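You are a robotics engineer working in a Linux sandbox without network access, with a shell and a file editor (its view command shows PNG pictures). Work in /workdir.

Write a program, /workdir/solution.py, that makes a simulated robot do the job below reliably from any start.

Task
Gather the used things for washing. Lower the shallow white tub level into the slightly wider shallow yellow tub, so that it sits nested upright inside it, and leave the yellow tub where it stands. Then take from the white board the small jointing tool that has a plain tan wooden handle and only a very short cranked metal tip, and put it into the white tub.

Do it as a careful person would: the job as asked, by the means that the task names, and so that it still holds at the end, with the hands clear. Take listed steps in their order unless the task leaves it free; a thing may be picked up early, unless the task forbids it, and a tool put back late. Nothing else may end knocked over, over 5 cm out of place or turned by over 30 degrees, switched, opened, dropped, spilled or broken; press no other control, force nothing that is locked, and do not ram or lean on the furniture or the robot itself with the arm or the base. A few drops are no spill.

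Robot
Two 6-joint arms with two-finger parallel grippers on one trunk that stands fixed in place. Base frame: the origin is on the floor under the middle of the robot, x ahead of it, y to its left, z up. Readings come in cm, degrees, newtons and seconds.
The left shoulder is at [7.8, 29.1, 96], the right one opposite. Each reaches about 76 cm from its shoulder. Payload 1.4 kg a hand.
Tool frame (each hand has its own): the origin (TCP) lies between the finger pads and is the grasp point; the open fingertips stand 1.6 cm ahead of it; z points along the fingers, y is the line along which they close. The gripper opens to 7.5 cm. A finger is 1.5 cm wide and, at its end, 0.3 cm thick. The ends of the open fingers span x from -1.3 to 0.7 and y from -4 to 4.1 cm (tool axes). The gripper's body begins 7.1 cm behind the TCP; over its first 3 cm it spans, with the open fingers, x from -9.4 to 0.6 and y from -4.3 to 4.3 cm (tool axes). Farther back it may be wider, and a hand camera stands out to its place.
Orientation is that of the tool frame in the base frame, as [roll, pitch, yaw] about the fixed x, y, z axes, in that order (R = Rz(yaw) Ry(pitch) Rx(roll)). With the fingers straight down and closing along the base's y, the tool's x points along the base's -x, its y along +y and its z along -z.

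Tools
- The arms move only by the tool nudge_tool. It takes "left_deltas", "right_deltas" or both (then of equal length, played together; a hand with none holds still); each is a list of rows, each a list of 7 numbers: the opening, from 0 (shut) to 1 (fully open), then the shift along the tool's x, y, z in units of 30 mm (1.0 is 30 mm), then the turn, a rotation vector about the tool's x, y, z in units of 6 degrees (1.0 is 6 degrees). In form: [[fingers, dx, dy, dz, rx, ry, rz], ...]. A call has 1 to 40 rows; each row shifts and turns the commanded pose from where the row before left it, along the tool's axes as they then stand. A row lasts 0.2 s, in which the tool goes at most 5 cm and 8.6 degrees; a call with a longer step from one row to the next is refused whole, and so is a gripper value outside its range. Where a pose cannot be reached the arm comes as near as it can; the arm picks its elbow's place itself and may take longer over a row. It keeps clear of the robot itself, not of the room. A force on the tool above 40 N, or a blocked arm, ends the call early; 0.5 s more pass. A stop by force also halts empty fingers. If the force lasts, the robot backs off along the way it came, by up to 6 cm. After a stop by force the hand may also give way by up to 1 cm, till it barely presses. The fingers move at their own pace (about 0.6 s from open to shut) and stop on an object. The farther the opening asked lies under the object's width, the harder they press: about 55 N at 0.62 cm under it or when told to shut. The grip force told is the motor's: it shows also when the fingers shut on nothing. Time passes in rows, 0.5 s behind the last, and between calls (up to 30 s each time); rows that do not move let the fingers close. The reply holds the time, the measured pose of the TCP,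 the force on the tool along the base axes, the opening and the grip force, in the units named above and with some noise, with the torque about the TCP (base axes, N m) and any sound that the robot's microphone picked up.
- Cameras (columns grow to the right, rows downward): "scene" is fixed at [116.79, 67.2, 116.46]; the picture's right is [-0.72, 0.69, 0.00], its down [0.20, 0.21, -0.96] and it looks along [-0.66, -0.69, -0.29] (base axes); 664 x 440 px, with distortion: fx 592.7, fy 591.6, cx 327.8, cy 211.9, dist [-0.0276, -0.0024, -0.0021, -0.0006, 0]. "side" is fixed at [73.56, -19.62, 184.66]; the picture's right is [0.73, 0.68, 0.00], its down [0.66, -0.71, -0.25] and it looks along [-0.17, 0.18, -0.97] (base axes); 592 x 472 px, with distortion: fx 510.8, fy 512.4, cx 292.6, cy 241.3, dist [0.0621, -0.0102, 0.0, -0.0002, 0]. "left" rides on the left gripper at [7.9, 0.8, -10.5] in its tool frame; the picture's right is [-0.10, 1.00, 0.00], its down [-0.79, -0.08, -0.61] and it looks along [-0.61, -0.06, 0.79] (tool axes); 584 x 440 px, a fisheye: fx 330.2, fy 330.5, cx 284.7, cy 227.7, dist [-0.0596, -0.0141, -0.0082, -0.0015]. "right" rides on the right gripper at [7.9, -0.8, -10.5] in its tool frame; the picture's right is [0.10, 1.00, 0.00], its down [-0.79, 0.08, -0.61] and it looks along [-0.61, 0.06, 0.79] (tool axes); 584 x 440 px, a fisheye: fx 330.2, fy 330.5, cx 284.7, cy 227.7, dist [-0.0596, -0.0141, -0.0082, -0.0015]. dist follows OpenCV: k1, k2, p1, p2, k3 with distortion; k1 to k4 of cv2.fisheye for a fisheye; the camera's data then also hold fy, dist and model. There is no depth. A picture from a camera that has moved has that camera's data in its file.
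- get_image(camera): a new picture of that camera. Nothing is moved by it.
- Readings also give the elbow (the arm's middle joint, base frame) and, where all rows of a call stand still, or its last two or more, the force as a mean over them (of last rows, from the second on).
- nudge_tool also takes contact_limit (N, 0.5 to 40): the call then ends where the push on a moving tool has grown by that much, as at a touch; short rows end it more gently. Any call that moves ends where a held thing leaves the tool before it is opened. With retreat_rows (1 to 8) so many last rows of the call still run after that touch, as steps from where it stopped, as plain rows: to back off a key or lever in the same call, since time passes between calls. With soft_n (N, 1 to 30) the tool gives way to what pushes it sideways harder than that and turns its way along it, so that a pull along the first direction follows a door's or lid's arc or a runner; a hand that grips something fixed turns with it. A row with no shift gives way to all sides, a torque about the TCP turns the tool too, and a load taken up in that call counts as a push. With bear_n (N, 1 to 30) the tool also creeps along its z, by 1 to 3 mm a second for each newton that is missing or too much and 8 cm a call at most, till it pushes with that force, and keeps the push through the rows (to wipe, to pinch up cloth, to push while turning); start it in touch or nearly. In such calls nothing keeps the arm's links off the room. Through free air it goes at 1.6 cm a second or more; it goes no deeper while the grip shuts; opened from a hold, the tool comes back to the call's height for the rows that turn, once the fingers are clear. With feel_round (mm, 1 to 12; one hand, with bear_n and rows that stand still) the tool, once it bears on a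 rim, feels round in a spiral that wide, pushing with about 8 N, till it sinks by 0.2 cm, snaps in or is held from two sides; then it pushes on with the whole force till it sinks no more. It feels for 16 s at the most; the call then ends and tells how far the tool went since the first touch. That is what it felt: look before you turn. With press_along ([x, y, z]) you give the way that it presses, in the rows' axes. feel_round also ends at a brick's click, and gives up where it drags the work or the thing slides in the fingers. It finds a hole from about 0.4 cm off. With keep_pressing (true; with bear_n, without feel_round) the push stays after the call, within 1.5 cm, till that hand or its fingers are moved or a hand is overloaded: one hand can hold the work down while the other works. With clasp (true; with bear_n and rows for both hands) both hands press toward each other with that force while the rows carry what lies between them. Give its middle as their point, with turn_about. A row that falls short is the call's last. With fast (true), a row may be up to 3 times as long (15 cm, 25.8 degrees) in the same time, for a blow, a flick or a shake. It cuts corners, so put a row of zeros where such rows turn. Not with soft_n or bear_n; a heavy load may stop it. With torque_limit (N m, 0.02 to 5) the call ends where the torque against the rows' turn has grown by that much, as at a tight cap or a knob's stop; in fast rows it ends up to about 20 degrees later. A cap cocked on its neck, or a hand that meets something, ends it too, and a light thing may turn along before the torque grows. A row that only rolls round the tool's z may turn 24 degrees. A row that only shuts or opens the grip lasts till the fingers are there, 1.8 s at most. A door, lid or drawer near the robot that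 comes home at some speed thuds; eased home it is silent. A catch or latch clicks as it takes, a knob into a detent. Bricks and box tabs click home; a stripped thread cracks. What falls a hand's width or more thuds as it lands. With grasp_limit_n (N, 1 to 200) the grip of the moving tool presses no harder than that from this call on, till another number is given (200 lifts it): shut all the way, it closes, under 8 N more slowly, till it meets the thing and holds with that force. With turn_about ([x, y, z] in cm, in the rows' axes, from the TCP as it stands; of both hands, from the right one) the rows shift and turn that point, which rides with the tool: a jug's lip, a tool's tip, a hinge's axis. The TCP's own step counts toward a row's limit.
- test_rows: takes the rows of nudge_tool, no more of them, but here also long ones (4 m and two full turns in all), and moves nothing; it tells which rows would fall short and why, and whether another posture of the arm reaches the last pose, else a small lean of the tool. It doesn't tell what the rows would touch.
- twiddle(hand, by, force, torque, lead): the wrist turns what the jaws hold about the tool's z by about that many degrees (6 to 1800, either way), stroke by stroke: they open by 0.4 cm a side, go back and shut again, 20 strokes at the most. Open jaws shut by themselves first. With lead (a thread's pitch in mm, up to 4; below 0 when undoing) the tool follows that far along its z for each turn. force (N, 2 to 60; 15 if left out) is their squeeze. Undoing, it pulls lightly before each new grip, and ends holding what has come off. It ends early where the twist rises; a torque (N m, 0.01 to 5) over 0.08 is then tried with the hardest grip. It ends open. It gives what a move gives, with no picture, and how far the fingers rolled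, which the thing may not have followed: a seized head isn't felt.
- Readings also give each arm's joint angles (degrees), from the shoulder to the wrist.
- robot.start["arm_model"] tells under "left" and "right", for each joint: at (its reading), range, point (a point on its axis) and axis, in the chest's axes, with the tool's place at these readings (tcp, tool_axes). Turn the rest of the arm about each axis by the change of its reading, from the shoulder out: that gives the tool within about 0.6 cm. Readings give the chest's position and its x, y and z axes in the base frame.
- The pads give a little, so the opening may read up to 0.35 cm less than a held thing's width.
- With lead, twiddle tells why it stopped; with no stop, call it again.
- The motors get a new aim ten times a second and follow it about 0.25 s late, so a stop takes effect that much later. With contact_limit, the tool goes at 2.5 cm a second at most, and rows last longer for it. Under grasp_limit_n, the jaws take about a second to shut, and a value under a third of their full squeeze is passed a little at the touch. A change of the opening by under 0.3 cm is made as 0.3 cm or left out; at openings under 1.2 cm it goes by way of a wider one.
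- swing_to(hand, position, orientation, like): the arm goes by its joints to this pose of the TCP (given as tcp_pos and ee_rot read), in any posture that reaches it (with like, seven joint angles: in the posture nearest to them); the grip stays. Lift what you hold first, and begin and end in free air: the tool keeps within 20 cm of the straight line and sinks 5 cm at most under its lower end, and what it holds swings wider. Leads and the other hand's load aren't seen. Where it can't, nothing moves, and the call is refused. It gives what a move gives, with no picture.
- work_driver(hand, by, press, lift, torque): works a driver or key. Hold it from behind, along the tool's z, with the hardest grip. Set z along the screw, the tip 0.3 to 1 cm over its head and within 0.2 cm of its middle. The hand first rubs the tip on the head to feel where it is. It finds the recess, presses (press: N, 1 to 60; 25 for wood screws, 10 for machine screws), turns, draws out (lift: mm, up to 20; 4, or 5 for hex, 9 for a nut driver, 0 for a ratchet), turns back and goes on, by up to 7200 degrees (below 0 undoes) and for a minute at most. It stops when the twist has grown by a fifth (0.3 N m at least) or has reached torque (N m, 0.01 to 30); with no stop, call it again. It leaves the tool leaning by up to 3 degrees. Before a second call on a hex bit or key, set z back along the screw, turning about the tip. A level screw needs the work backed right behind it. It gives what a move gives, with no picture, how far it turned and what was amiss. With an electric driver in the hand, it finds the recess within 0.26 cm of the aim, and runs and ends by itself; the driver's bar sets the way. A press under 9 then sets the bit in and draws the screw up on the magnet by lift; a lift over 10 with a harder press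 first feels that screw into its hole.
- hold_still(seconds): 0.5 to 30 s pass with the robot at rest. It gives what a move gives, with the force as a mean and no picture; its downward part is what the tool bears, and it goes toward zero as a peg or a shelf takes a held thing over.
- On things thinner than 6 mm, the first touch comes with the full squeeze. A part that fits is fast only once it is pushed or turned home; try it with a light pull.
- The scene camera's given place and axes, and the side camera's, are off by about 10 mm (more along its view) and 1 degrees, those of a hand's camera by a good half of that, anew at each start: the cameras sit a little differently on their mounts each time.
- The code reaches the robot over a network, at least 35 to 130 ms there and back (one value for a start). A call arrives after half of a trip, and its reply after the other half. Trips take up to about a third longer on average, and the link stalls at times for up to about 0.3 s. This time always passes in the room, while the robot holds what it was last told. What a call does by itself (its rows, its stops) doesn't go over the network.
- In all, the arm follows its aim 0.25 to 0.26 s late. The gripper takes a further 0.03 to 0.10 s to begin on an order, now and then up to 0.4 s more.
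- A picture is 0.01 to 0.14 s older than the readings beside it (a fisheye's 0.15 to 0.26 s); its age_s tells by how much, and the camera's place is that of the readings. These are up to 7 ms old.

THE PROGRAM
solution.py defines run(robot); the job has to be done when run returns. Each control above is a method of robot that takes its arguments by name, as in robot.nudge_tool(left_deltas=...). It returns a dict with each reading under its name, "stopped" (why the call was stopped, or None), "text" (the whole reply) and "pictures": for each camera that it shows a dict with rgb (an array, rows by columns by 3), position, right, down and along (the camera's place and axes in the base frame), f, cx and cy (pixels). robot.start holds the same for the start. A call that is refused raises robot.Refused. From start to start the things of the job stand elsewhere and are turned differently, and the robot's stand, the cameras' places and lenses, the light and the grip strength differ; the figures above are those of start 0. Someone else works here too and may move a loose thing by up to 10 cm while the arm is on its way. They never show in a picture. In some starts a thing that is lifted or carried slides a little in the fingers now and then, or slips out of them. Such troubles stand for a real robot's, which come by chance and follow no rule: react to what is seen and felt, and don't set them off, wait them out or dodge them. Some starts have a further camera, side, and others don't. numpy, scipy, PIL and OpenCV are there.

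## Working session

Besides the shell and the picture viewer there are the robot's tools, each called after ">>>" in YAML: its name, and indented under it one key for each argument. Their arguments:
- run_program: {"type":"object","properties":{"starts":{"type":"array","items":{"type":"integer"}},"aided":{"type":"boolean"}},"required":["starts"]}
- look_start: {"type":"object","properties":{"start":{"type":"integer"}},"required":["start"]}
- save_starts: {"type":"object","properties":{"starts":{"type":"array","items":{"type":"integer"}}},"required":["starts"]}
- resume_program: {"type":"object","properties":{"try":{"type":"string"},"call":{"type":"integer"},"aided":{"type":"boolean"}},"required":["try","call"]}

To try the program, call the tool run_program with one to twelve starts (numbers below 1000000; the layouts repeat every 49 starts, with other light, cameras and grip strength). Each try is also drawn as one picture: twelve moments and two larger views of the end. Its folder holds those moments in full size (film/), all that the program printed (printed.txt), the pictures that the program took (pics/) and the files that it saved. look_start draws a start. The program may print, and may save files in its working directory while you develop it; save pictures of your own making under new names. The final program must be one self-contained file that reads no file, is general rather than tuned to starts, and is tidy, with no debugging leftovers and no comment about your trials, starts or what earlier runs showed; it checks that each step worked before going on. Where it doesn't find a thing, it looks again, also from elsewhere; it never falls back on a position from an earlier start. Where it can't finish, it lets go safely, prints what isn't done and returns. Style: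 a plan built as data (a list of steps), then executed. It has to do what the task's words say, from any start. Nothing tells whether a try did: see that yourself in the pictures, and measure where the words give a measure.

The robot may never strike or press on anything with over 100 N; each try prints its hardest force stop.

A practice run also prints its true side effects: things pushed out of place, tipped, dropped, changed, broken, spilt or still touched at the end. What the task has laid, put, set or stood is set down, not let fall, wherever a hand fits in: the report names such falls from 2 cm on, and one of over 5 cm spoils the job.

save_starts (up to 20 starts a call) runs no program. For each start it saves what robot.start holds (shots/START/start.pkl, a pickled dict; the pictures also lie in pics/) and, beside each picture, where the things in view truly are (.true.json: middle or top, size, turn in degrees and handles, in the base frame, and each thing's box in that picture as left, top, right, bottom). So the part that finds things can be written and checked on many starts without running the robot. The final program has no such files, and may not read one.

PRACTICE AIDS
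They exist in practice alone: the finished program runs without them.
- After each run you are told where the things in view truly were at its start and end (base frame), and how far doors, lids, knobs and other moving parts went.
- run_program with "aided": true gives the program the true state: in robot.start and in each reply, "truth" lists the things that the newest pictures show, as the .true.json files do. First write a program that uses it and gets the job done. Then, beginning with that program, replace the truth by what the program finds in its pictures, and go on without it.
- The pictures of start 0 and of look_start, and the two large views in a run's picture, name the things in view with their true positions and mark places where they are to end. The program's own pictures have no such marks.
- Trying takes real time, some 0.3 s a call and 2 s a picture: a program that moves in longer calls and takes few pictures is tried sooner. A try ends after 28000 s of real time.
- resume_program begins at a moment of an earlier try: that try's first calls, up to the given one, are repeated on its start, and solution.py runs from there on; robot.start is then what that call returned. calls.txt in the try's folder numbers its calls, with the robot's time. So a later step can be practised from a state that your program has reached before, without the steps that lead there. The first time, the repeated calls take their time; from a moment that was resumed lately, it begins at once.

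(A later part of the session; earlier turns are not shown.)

View /workdir/my/m.png

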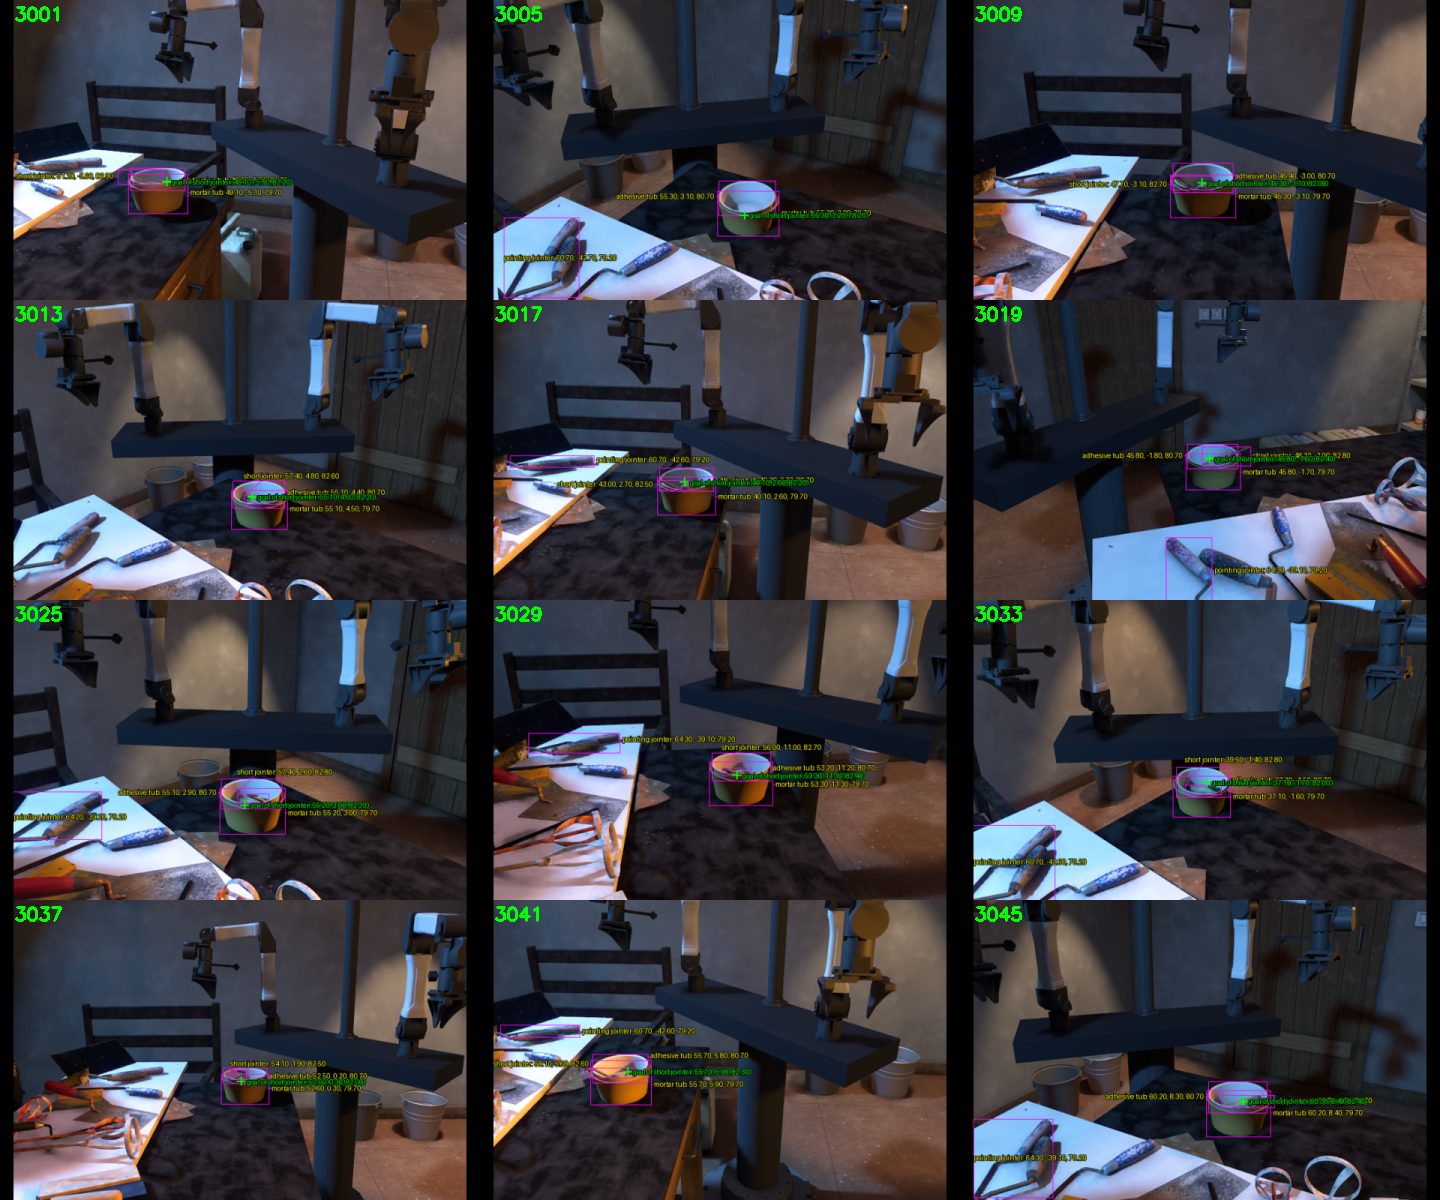

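>>> run_program:
  starts: [4000,4001,4002,4003,4004,4005,4006,4007,4008,4009,4010,4011]
  aided: false

```text
start 4000: the program ran to its end; ended at 297 s after 110 calls; force stops 0; side effects: none; picture: runs/053_start4000/film.png
truly, at the start (base frame, cm): adhesive tub middle [70.7, 23.5, 79.4], turned -74.0 degrees; mortar tub middle [56.1, 10.3, 79.7], turned -62.0 degrees; short jointer middle [55.9, -32.3, 79.2], turned 22.0 degrees
truly, at the end (base frame, cm): adhesive tub middle [55.4, 10.3, 80.7], turned -120.0 degrees; mortar tub middle [55.5, 10.4, 79.7], turned -62.0 degrees; short jointer middle [57.9, 11.4, 82.9], turned 82.0 degrees; pointing jointer middle [60.7, -42.6, 79.2], turned -14.0 degrees
truly, parts that move: safety drawer slides from 0 (shut) to 330 (open) mm: 0 at the start, 0 to 0 on the way, 0 at the end; fixings drawer slides from 0 (shut) to 330 (open) mm: 0 at the start, 0 to 0 on the way, 0 at the end
Setback in 'pick up the jointer': stopped in row 7 (right hand): the held thing left the tool; the commanded pose is now the measured one
Setback in 'lay it into the white tub': stopped in row 6 (right hand): the held thing left the tool; the commanded pose is now the measured one
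Setback in 'see that it lies in the tub': the white tub still looks empty
Done: the tubs are nested and the jointer lies in the white one.

start 4001: the program ran to its end; ended at 217 s after 72 calls; force stops 0; side effects: none; picture: runs/053_start4001/film.png
truly, at the start (base frame, cm): adhesive tub middle [53.3, 26.2, 79.4], turned 130.0 degrees; mortar tub middle [38.8, -6.3, 79.7], turned -114.0 degrees; short jointer middle [77.4, -33.3, 79.2], turned 67.0 degrees
truly, at the end (base frame, cm): adhesive tub middle [39.0, -5.9, 80.7], turned 80.0 degrees; mortar tub middle [38.9, -5.9, 79.7], turned -116.0 degrees; short jointer middle [41.3, -5.6, 82.8], turned 55.0 degrees
truly, parts that move: safety drawer slides from 0 (shut) to 330 (open) mm: 0 at the start, 0 to 0 on the way, 0 at the end; fixings drawer slides from 0 (shut) to 330 (open) mm: 0 at the start, 0 to 0 on the way, 0 at the end
Done: the tubs are nested and the jointer lies in the white one.

start 4002: the program ran to its end; ended at 190 s after 65 calls; force stops 0; side effects: none; picture: runs/053_start4002/film.png
truly, at the start (base frame, cm): adhesive tub middle [67.5, 22.6, 79.4], turned 55.0 degrees; mortar tub middle [52.0, 4.0, 79.7], turned -32.0 degrees; short jointer middle [59.5, -28.8, 79.2], turned 22.0 degrees
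truly, at the end (base frame, cm): adhesive tub middle [51.5, 4.2, 80.7], turned 13.0 degrees; mortar tub middle [51.6, 4.2, 79.7], turned -28.0 degrees; short jointer middle [53.8, 4.4, 82.6], turned 49.0 degrees; pointing jointer middle [64.3, -39.1, 79.2], turned -14.0 degrees
truly, parts that move: safety drawer slides from 0 (shut) to 330 (open) mm: 0 at the start, 0 to 0 on the way, 0 at the end; fixings drawer slides from 0 (shut) to 330 (open) mm: 0 at the start, 0 to 0 on the way, 0 at the end
Done: the tubs are nested and the jointer lies in the white one.

start 4003: the program ran to its end; ended at 168 s after 57 calls; force stops 0; side effects: none; picture: runs/053_start4003/film.png
truly, at the start (base frame, cm): adhesive tub middle [55.1, 26.5, 79.4], turned -63.0 degrees; mortar tub middle [37.9, 1.8, 79.7], turned 104.0 degrees; short jointer middle [55.9, -25.2, 79.2], turned 22.0 degrees
truly, at the end (base frame, cm): adhesive tub middle [37.6, 1.6, 80.7], turned -101.0 degrees; mortar tub middle [37.6, 1.5, 79.7], turned 103.0 degrees; short jointer middle [39.9, 2.1, 82.6], turned 55.0 degrees; pointing jointer middle [60.7, -35.6, 79.2], turned -14.0 degrees
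truly, parts that move: safety drawer slides from 0 (shut) to 330 (open) mm: 0 at the start, 0 to 0 on the way, 0 at the end
Done: the tubs are nested and the jointer lies in the white one.

start 4004: the program ran to its end; ended at 226 s after 85 calls; force stops 0; side effects: none; picture: runs/053_start4004/film.png
truly, at the start (base frame, cm): adhesive tub middle [81.5, 28.1, 79.4], turned -117.0 degrees; mortar tub middle [51.8, 8.2, 79.7], turned 122.0 degrees; short jointer middle [55.9, -32.3, 79.2], turned 22.0 degrees
truly, at the end (base frame, cm): adhesive tub middle [51.5, 8.0, 80.7], turned 164.0 degrees; mortar tub middle [51.5, 8.1, 79.7], turned 124.0 degrees; short jointer middle [53.7, 8.3, 82.7], turned 50.0 degrees; pointing jointer middle [60.7, -42.6, 79.2], turned -14.0 degrees
truly, parts that move: safety drawer slides from 0 (shut) to 330 (open) mm: 0 at the start, 0 to 0 on the way, 0 at the end; fixings drawer slides from 0 (shut) to 330 (open) mm: 0 at the start, 0 to 0 on the way, 0 at the end
Done: the tubs are nested and the jointer lies in the white one.

start 4005: the program ran to its end; ended at 172 s after 65 calls; force stops 0; side effects: none; picture: runs/053_start4005/film.png
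truly, at the start (base frame, cm): adhesive tub middle [67.5, 18.5, 79.4], turned -106.0 degrees; mortar tub middle [55.4, 3.1, 79.7], turned -150.0 degrees; short jointer middle [59.5, -28.8, 79.2], turned 22.0 degrees
truly, at the end (base frame, cm): adhesive tub middle [55.2, 2.9, 80.7], turned -144.0 degrees; mortar tub middle [55.2, 3.0, 79.7], turned -149.0 degrees; short jointer middle [57.3, 2.5, 83.0], turned 38.0 degrees; pointing jointer middle [64.3, -39.1, 79.2], turned -14.0 degrees
truly, parts that move: safety drawer slides from 0 (shut) to 330 (open) mm: 0 at the start, 0 to 0 on the way, 0 at the end; fixings drawer slides from 0 (shut) to 330 (open) mm: 0 at the start, 0 to 0 on the way, 0 at the end
Done: the tubs are nested and the jointer lies in the white one.

start 4006: the program ran to its end; ended at 217 s after 85 calls; force stops 0; side effects: none; picture: runs/053_start4006/film.png
truly, at the start (base frame, cm): adhesive tub middle [82.2, 34.2, 79.4], turned -62.0 degrees; mortar tub middle [62.1, 9.1, 79.7], turned 140.0 degrees; short jointer middle [63.0, -32.3, 79.2], turned 22.0 degrees
truly, at the end (base frame, cm): adhesive tub middle [62.0, 9.3, 80.7], turned -107.0 degrees; mortar tub middle [62.0, 9.2, 79.7], turned 139.0 degrees; short jointer middle [64.1, 9.5, 83.0], turned 45.0 degrees
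truly, parts that move: safety drawer slides from 0 (shut) to 330 (open) mm: 0 at the start, 0 to 0 on the way, 0 at the end; fixings drawer slides from 0 (shut) to 330 (open) mm: 0 at the start, 0 to 0 on the way, 0 at the end
Done: the tubs are nested and the jointer lies in the white one.

start 4007: the program ran to its end; ended at 181 s after 64 calls; force stops 0; side effects: none; picture: runs/053_start4007/film.png
truly, at the start (base frame, cm): adhesive tub middle [63.6, 22.3, 79.4], turned 68.0 degrees; mortar tub middle [48.3, 4.2, 79.7], turned -72.0 degrees; short jointer middle [59.5, -28.8, 79.2], turned 22.0 degrees
truly, at the end (base frame, cm): adhesive tub middle [48.1, 4.1, 80.7], turned 34.0 degrees; mortar tub middle [48.2, 4.2, 79.7], turned -71.0 degrees; short jointer middle [50.6, 3.9, 82.7], turned 47.0 degrees; pointing jointer middle [64.3, -39.1, 79.2], turned -14.0 degrees
truly, parts that move: safety drawer slides from 0 (shut) to 330 (open) mm: 0 at the start, 0 to 0 on the way, 0 at the end; fixings drawer slides from 0 (shut) to 330 (open) mm: 0 at the start, 0 to 0 on the way, 0 at the end
Done: the tubs are nested and the jointer lies in the white one.

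start 4008: the program ran to its end; ended at 171 s after 62 calls; force stops 0; side effects: none; picture: runs/053_start4008/film.png
truly, at the start (base frame, cm): adhesive tub middle [72.1, 35.4, 79.4], turned -151.0 degrees; mortar tub middle [56.1, 8.3, 79.7], turned 24.0 degrees; short jointer middle [55.9, -32.3, 79.2], turned 22.0 degrees; pointing jointer middle [60.7, -42.6, 79.2], turned -14.0 degrees; flat jointer middle [72.8, -29.4, 79.3], turned -39.0 degrees; tan rag middle [63.6, -9.0, 76.5], its own corners [[71.8, -4.2, 76.9], [57.6, -7.3, 76.3], [59.3, -17.1, 76.7], [62.1, -3.0, 76.3]], 62% lying open; tongue trowel middle [72.9, -39.9, 79.9], turned 14.0 degrees; finishing trowel middle [65.1, -59.2, 80.3], turned -166.0 degrees; notched spreader middle [82.8, -31.2, 78.5], turned 62.0 degrees; bucket trowel middle [82.6, -19.5, 81.6], turned 116.0 degrees
truly, at the end (base frame, cm): adhesive tub middle [55.9, 8.3, 80.7], turned -148.0 degrees; mortar tub middle [55.9, 8.3, 79.7], turned 24.0 degrees; short jointer middle [58.3, 9.7, 82.5], turned 80.0 degrees; pointing jointer middle [60.7, -42.6, 79.2], turned -14.0 degrees
truly, parts that move: safety drawer slides from 0 (shut) to 330 (open) mm: 0 at the start, 0 to 0 on the way, 0 at the end; fixings drawer slides from 0 (shut) to 330 (open) mm: 0 at the start, 0 to 0 on the way, 0 at the end
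Done: the tubs are nested and the jointer lies in the white one.

start 4009: the program ran to its end; ended at 381 s after 142 calls; force stops 0; side effects: none; picture: runs/053_start4009/film.png
truly, at the start (base frame, cm): adhesive tub middle [68.4, 32.4, 79.4], turned 148.0 degrees; mortar tub middle [54.0, 11.0, 79.7], turned -13.0 degrees; short jointer middle [59.5, -28.8, 79.2], turned 22.0 degrees; pointing jointer middle [64.3, -39.1, 79.2], turned -14.0 degrees; flat jointer middle [76.3, -25.9, 79.3], turned -39.0 degrees; tongue trowel middle [76.4, -36.3, 79.9], turned 14.0 degrees; tan rag middle [67.2, -5.4, 76.5], its own corners [[75.3, -0.7, 76.9], [61.1, -3.8, 76.3], [62.8, -13.5, 76.7], [65.6, 0.5, 76.3]], 62% lying open; finishing trowel middle [68.6, -55.6, 80.3], turned -166.0 degrees
truly, at the end (base frame, cm): adhesive tub middle [53.9, 11.2, 80.7], turned 145.0 degrees; mortar tub middle [53.8, 11.1, 79.7], turned -15.0 degrees; short jointer middle [54.9, 14.8, 82.0], turned 12.0 degrees; pointing jointer middle [64.3, -39.1, 79.2], turned -14.0 degrees
truly, parts that move: safety drawer slides from 0 (shut) to 330 (open) mm: 0 at the start, 0 to 0 on the way, 0 at the end; fixings drawer slides from 0 (shut) to 330 (open) mm: 0 at the start, 0 to 0 on the way, 0 at the end
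Setback in 'pick up the jointer': stopped in row 8 (right hand): the held thing left the tool; the commanded pose is now the measured one
Setback in 'lay it into the white tub': stopped in row 5 (right hand): the held thing left the tool; the commanded pose is now the measured one
Setback in 'see that it lies in the tub': the white tub still looks empty
Setback in 'lay it into the white tub': stopped in row 6 (right hand): the held thing left the tool; the commanded pose is now the measured one
Setback in 'see that it lies in the tub': the white tub still looks empty
Setback in 'pick up the jointer': stopped in row 7 (right hand): the held thing left the tool; the commanded pose is now the measured one
Done: the tubs are nested and the jointer lies in the white one.

start 4010: the program ran to its end; ended at 163 s after 59 calls; force stops 0; side effects: none; picture: runs/053_start4010/film.png
truly, at the start (base frame, cm): adhesive tub middle [71.0, 33.8, 79.4], turned -67.0 degrees; mortar tub middle [52.8, 25.2, 79.7], turned -118.0 degrees; short jointer middle [59.5, -21.7, 79.2], turned 22.0 degrees; pointing jointer middle [64.3, -32.0, 79.2], turned -14.0 degrees; finishing trowel middle [68.6, -48.6, 80.3], turned -166.0 degrees; tongue trowel middle [76.4, -29.3, 79.9], turned 14.0 degrees; flat jointer middle [76.3, -18.8, 79.3], turned -39.0 degrees; tan rag middle [67.2, 1.6, 76.5], its own corners [[75.3, 6.4, 76.9], [61.1, 3.3, 76.3], [62.8, -6.4, 76.7], [65.6, 7.6, 76.3]], 62% lying open
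truly, at the end (base frame, cm): adhesive tub middle [52.8, 25.3, 80.7], turned -105.0 degrees; mortar tub middle [52.8, 25.3, 79.7], turned -118.0 degrees; short jointer middle [54.0, 27.2, 82.6], turned 101.0 degrees
truly, parts that move: safety drawer slides from 0 (shut) to 330 (open) mm: 0 at the start, 0 to 0 on the way, 0 at the end; fixings drawer slides from 0 (shut) to 330 (open) mm: 0 at the start, 0 to 0 on the way, 0 at the end
Done: the tubs are nested and the jointer lies in the white one.

start 4011: the program ran to its end; ended at 172 s after 65 calls; force stops 0; side effects: none; picture: runs/053_start4011/film.png
truly, at the start (base frame, cm): adhesive tub middle [61.5, 20.9, 79.4], turned 178.0 degrees; mortar tub middle [45.4, 7.6, 79.7], turned 143.0 degrees; short jointer middle [63.0, -25.2, 79.2], turned 22.0 degrees; pointing jointer middle [67.8, -35.6, 79.2], turned -14.0 degrees; flat jointer middle [79.8, -22.3, 79.3], turned -39.0 degrees; finishing trowel middle [72.1, -52.1, 80.3], turned -166.0 degrees; tongue trowel middle [80.0, -32.8, 79.9], turned 14.0 degrees; tan rag middle [70.7, -1.9, 76.5], its own corners [[78.9, 2.9, 76.9], [64.7, -0.2, 76.3], [66.3, -10.0, 76.7], [69.2, 4.1, 76.3]], 62% lying open
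truly, at the end (base frame, cm): adhesive tub middle [45.2, 7.5, 80.7], turned 152.0 degrees; mortar tub middle [45.2, 7.6, 79.7], turned 143.0 degrees; short jointer middle [47.5, 7.8, 82.6], turned 52.0 degrees
truly, parts that move: safety drawer slides from 0 (shut) to 330 (open) mm: 0 at the start, 0 to 0 on the way, 0 at the end
Done: the tubs are nested and the jointer lies in the white one.
```

```bash
cd /workdir && python - <<'E'
import cv2, numpy as np, glob
I=[]
for d in sorted(glob.glob('runs/053_start*')):
    p=sorted(glob.glob(d+'/pics/*.png'))[-1]
    o=cv2.imread(p); o=cv2.resize(o,(408,306),interpolation=cv2.INTER_AREA); cv2.putText(o,d[-4:],(14,20),0,.6,(0,255,0),2); I.append(o)
cv2.imwrite('my/m.png',np.vstack([np.hstack(I[k:k+4]) for k in range(0,12,4)]))
E
```

```text
(no output)
```

View /workdir/my/m.png

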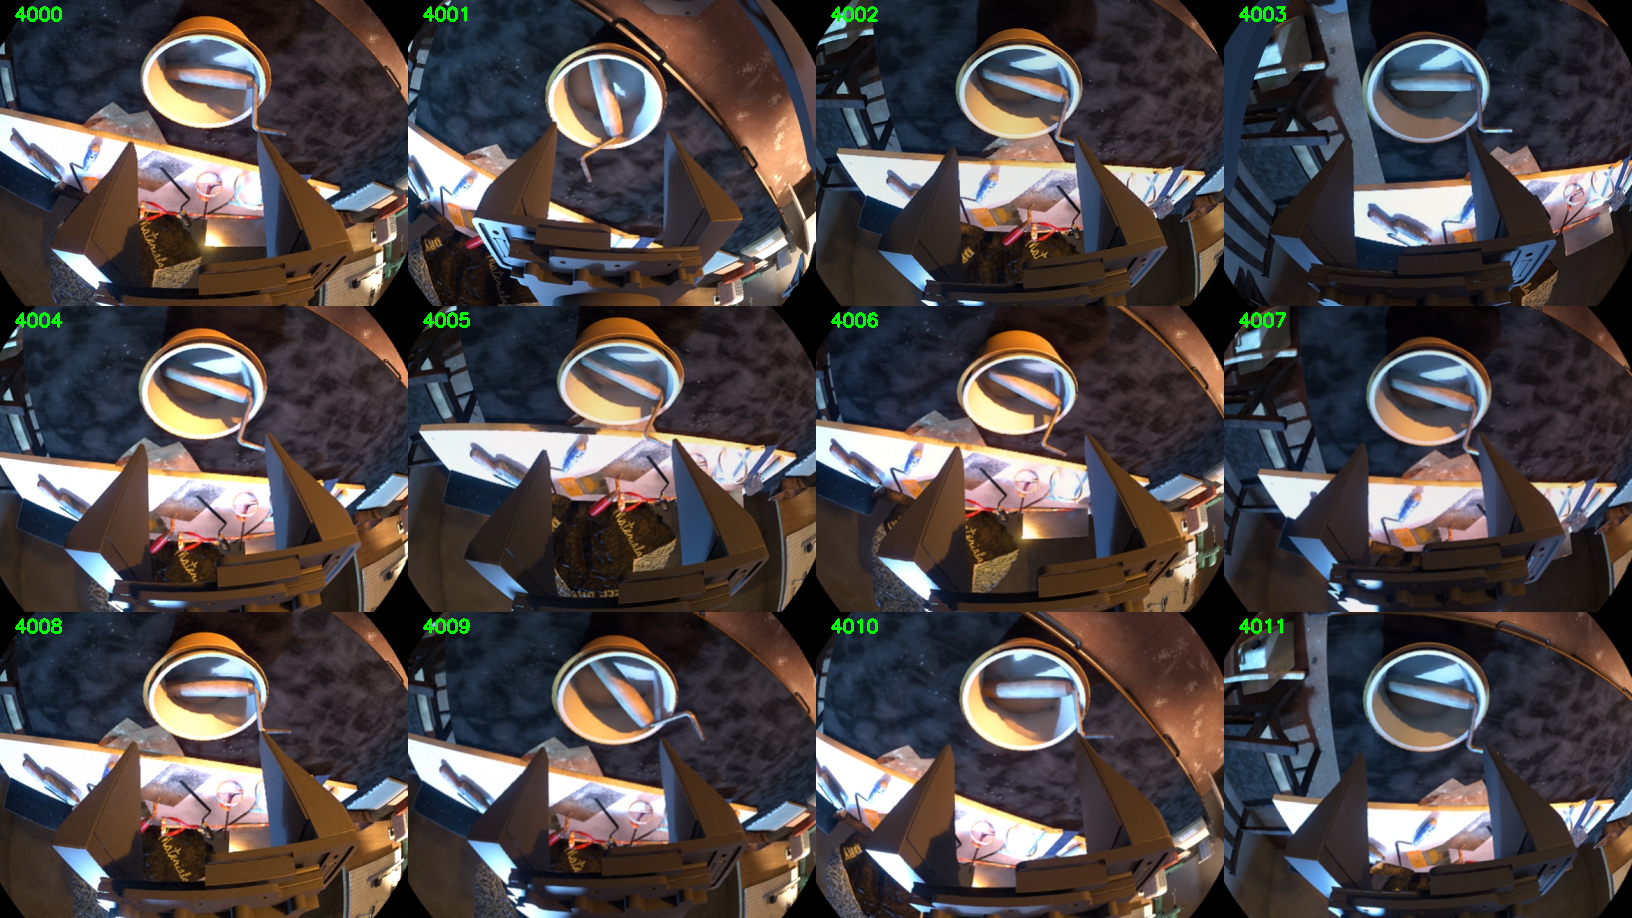

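View /workdir/runs/053_start4009/film.png

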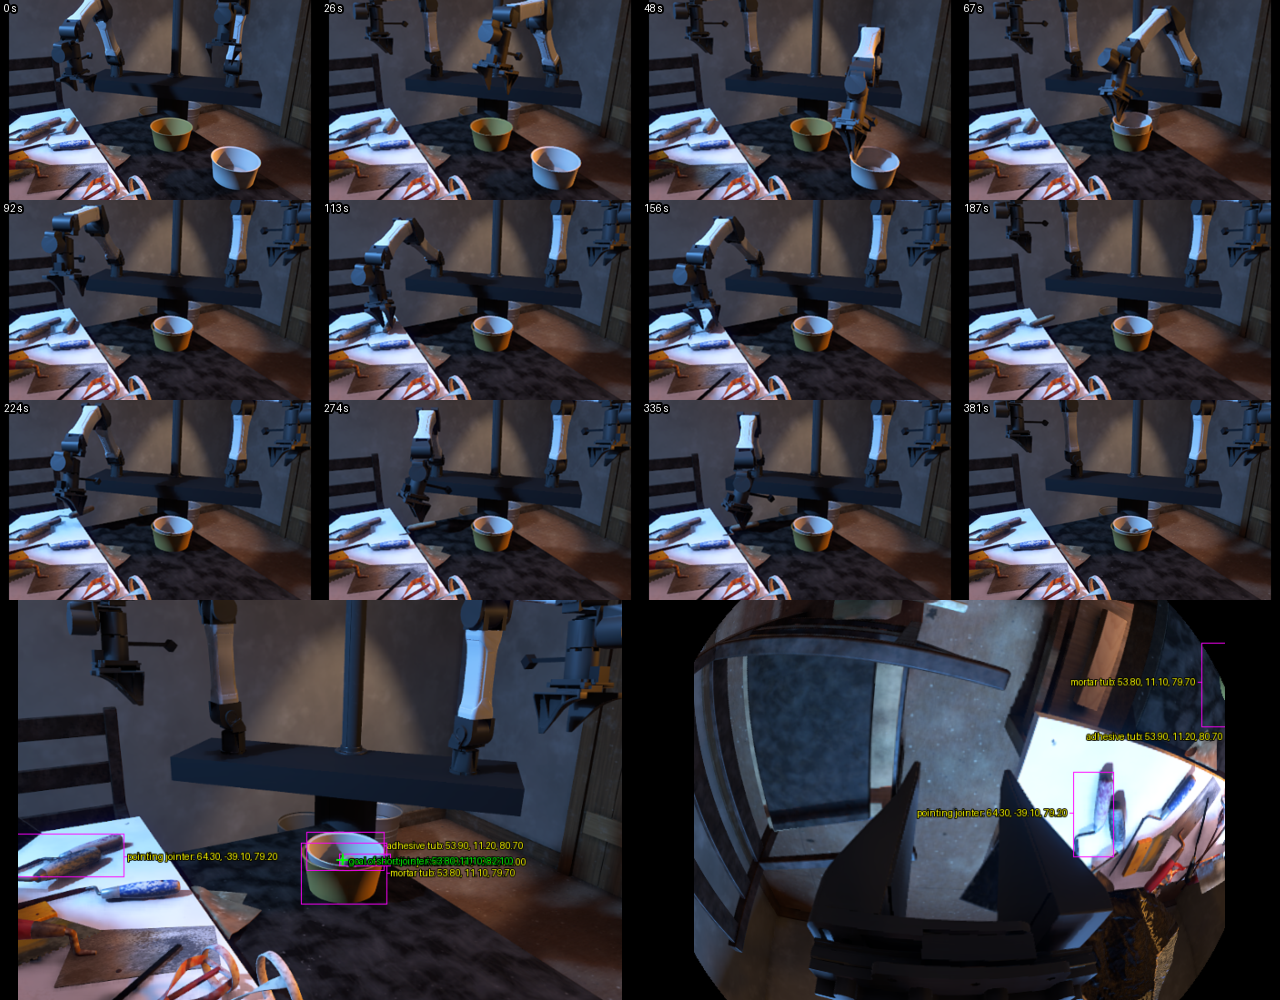

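```bash
cd /workdir && md5sum solution.py runs/052_start3001/solution.py runs/053_start4011/solution.py && python -m py_compile solution.py && grep -nE "open\(|pickle|imwrite|imread|np\.load|np\.save|truth|debug|TODO|import " solution.py; grep -n "print(" solution.py; sed -n 1,25p solution.py
```

```text
ef9c0018742829b0b55e300cbb4f76f2  solution.py
ef9c0018742829b0b55e300cbb4f76f2  runs/052_start3001/solution.py
ef9c0018742829b0b55e300cbb4f76f2  runs/053_start4011/solution.py
7:from dataclasses import dataclass
8:from itertools import chain, product
10:import cv2
11:import numpy as np
12:from scipy.optimize import least_squares
13:from scipy.spatial.transform import Rotation
1509:        print(f"Setback in '{name}': {why}")
1528:        print("Not done: " + "; ".join(undone))
1530:        print("Done: the tubs are nested and the jointer lies in the white one.")
"""Nest the white tub in the yellow one, then lay the short jointer into the white tub.

Things are found by fitting outlines of their shapes to the edges in a picture. Close to a thing only the working
hand's camera counts: it measures the load and the target in one picture, so that the arm's own errors cancel.
PLAN, at the end, lists the steps. Each checks its result, and names the step to go back to after a setback.
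"""
from dataclasses import dataclass
from itertools import chain, product

import cv2
import numpy as np
from scipy.optimize import least_squares
from scipy.spatial.transform import Rotation

# ---------------------------------------------------------------- geometry (cm, degrees)

X, Y, Z = np.eye(3)
FINGERS_DOWN = np.diag([-1.0, 1.0, -1.0])


def norm(v):
    return float(np.linalg.norm(v))


def unit(v):
```

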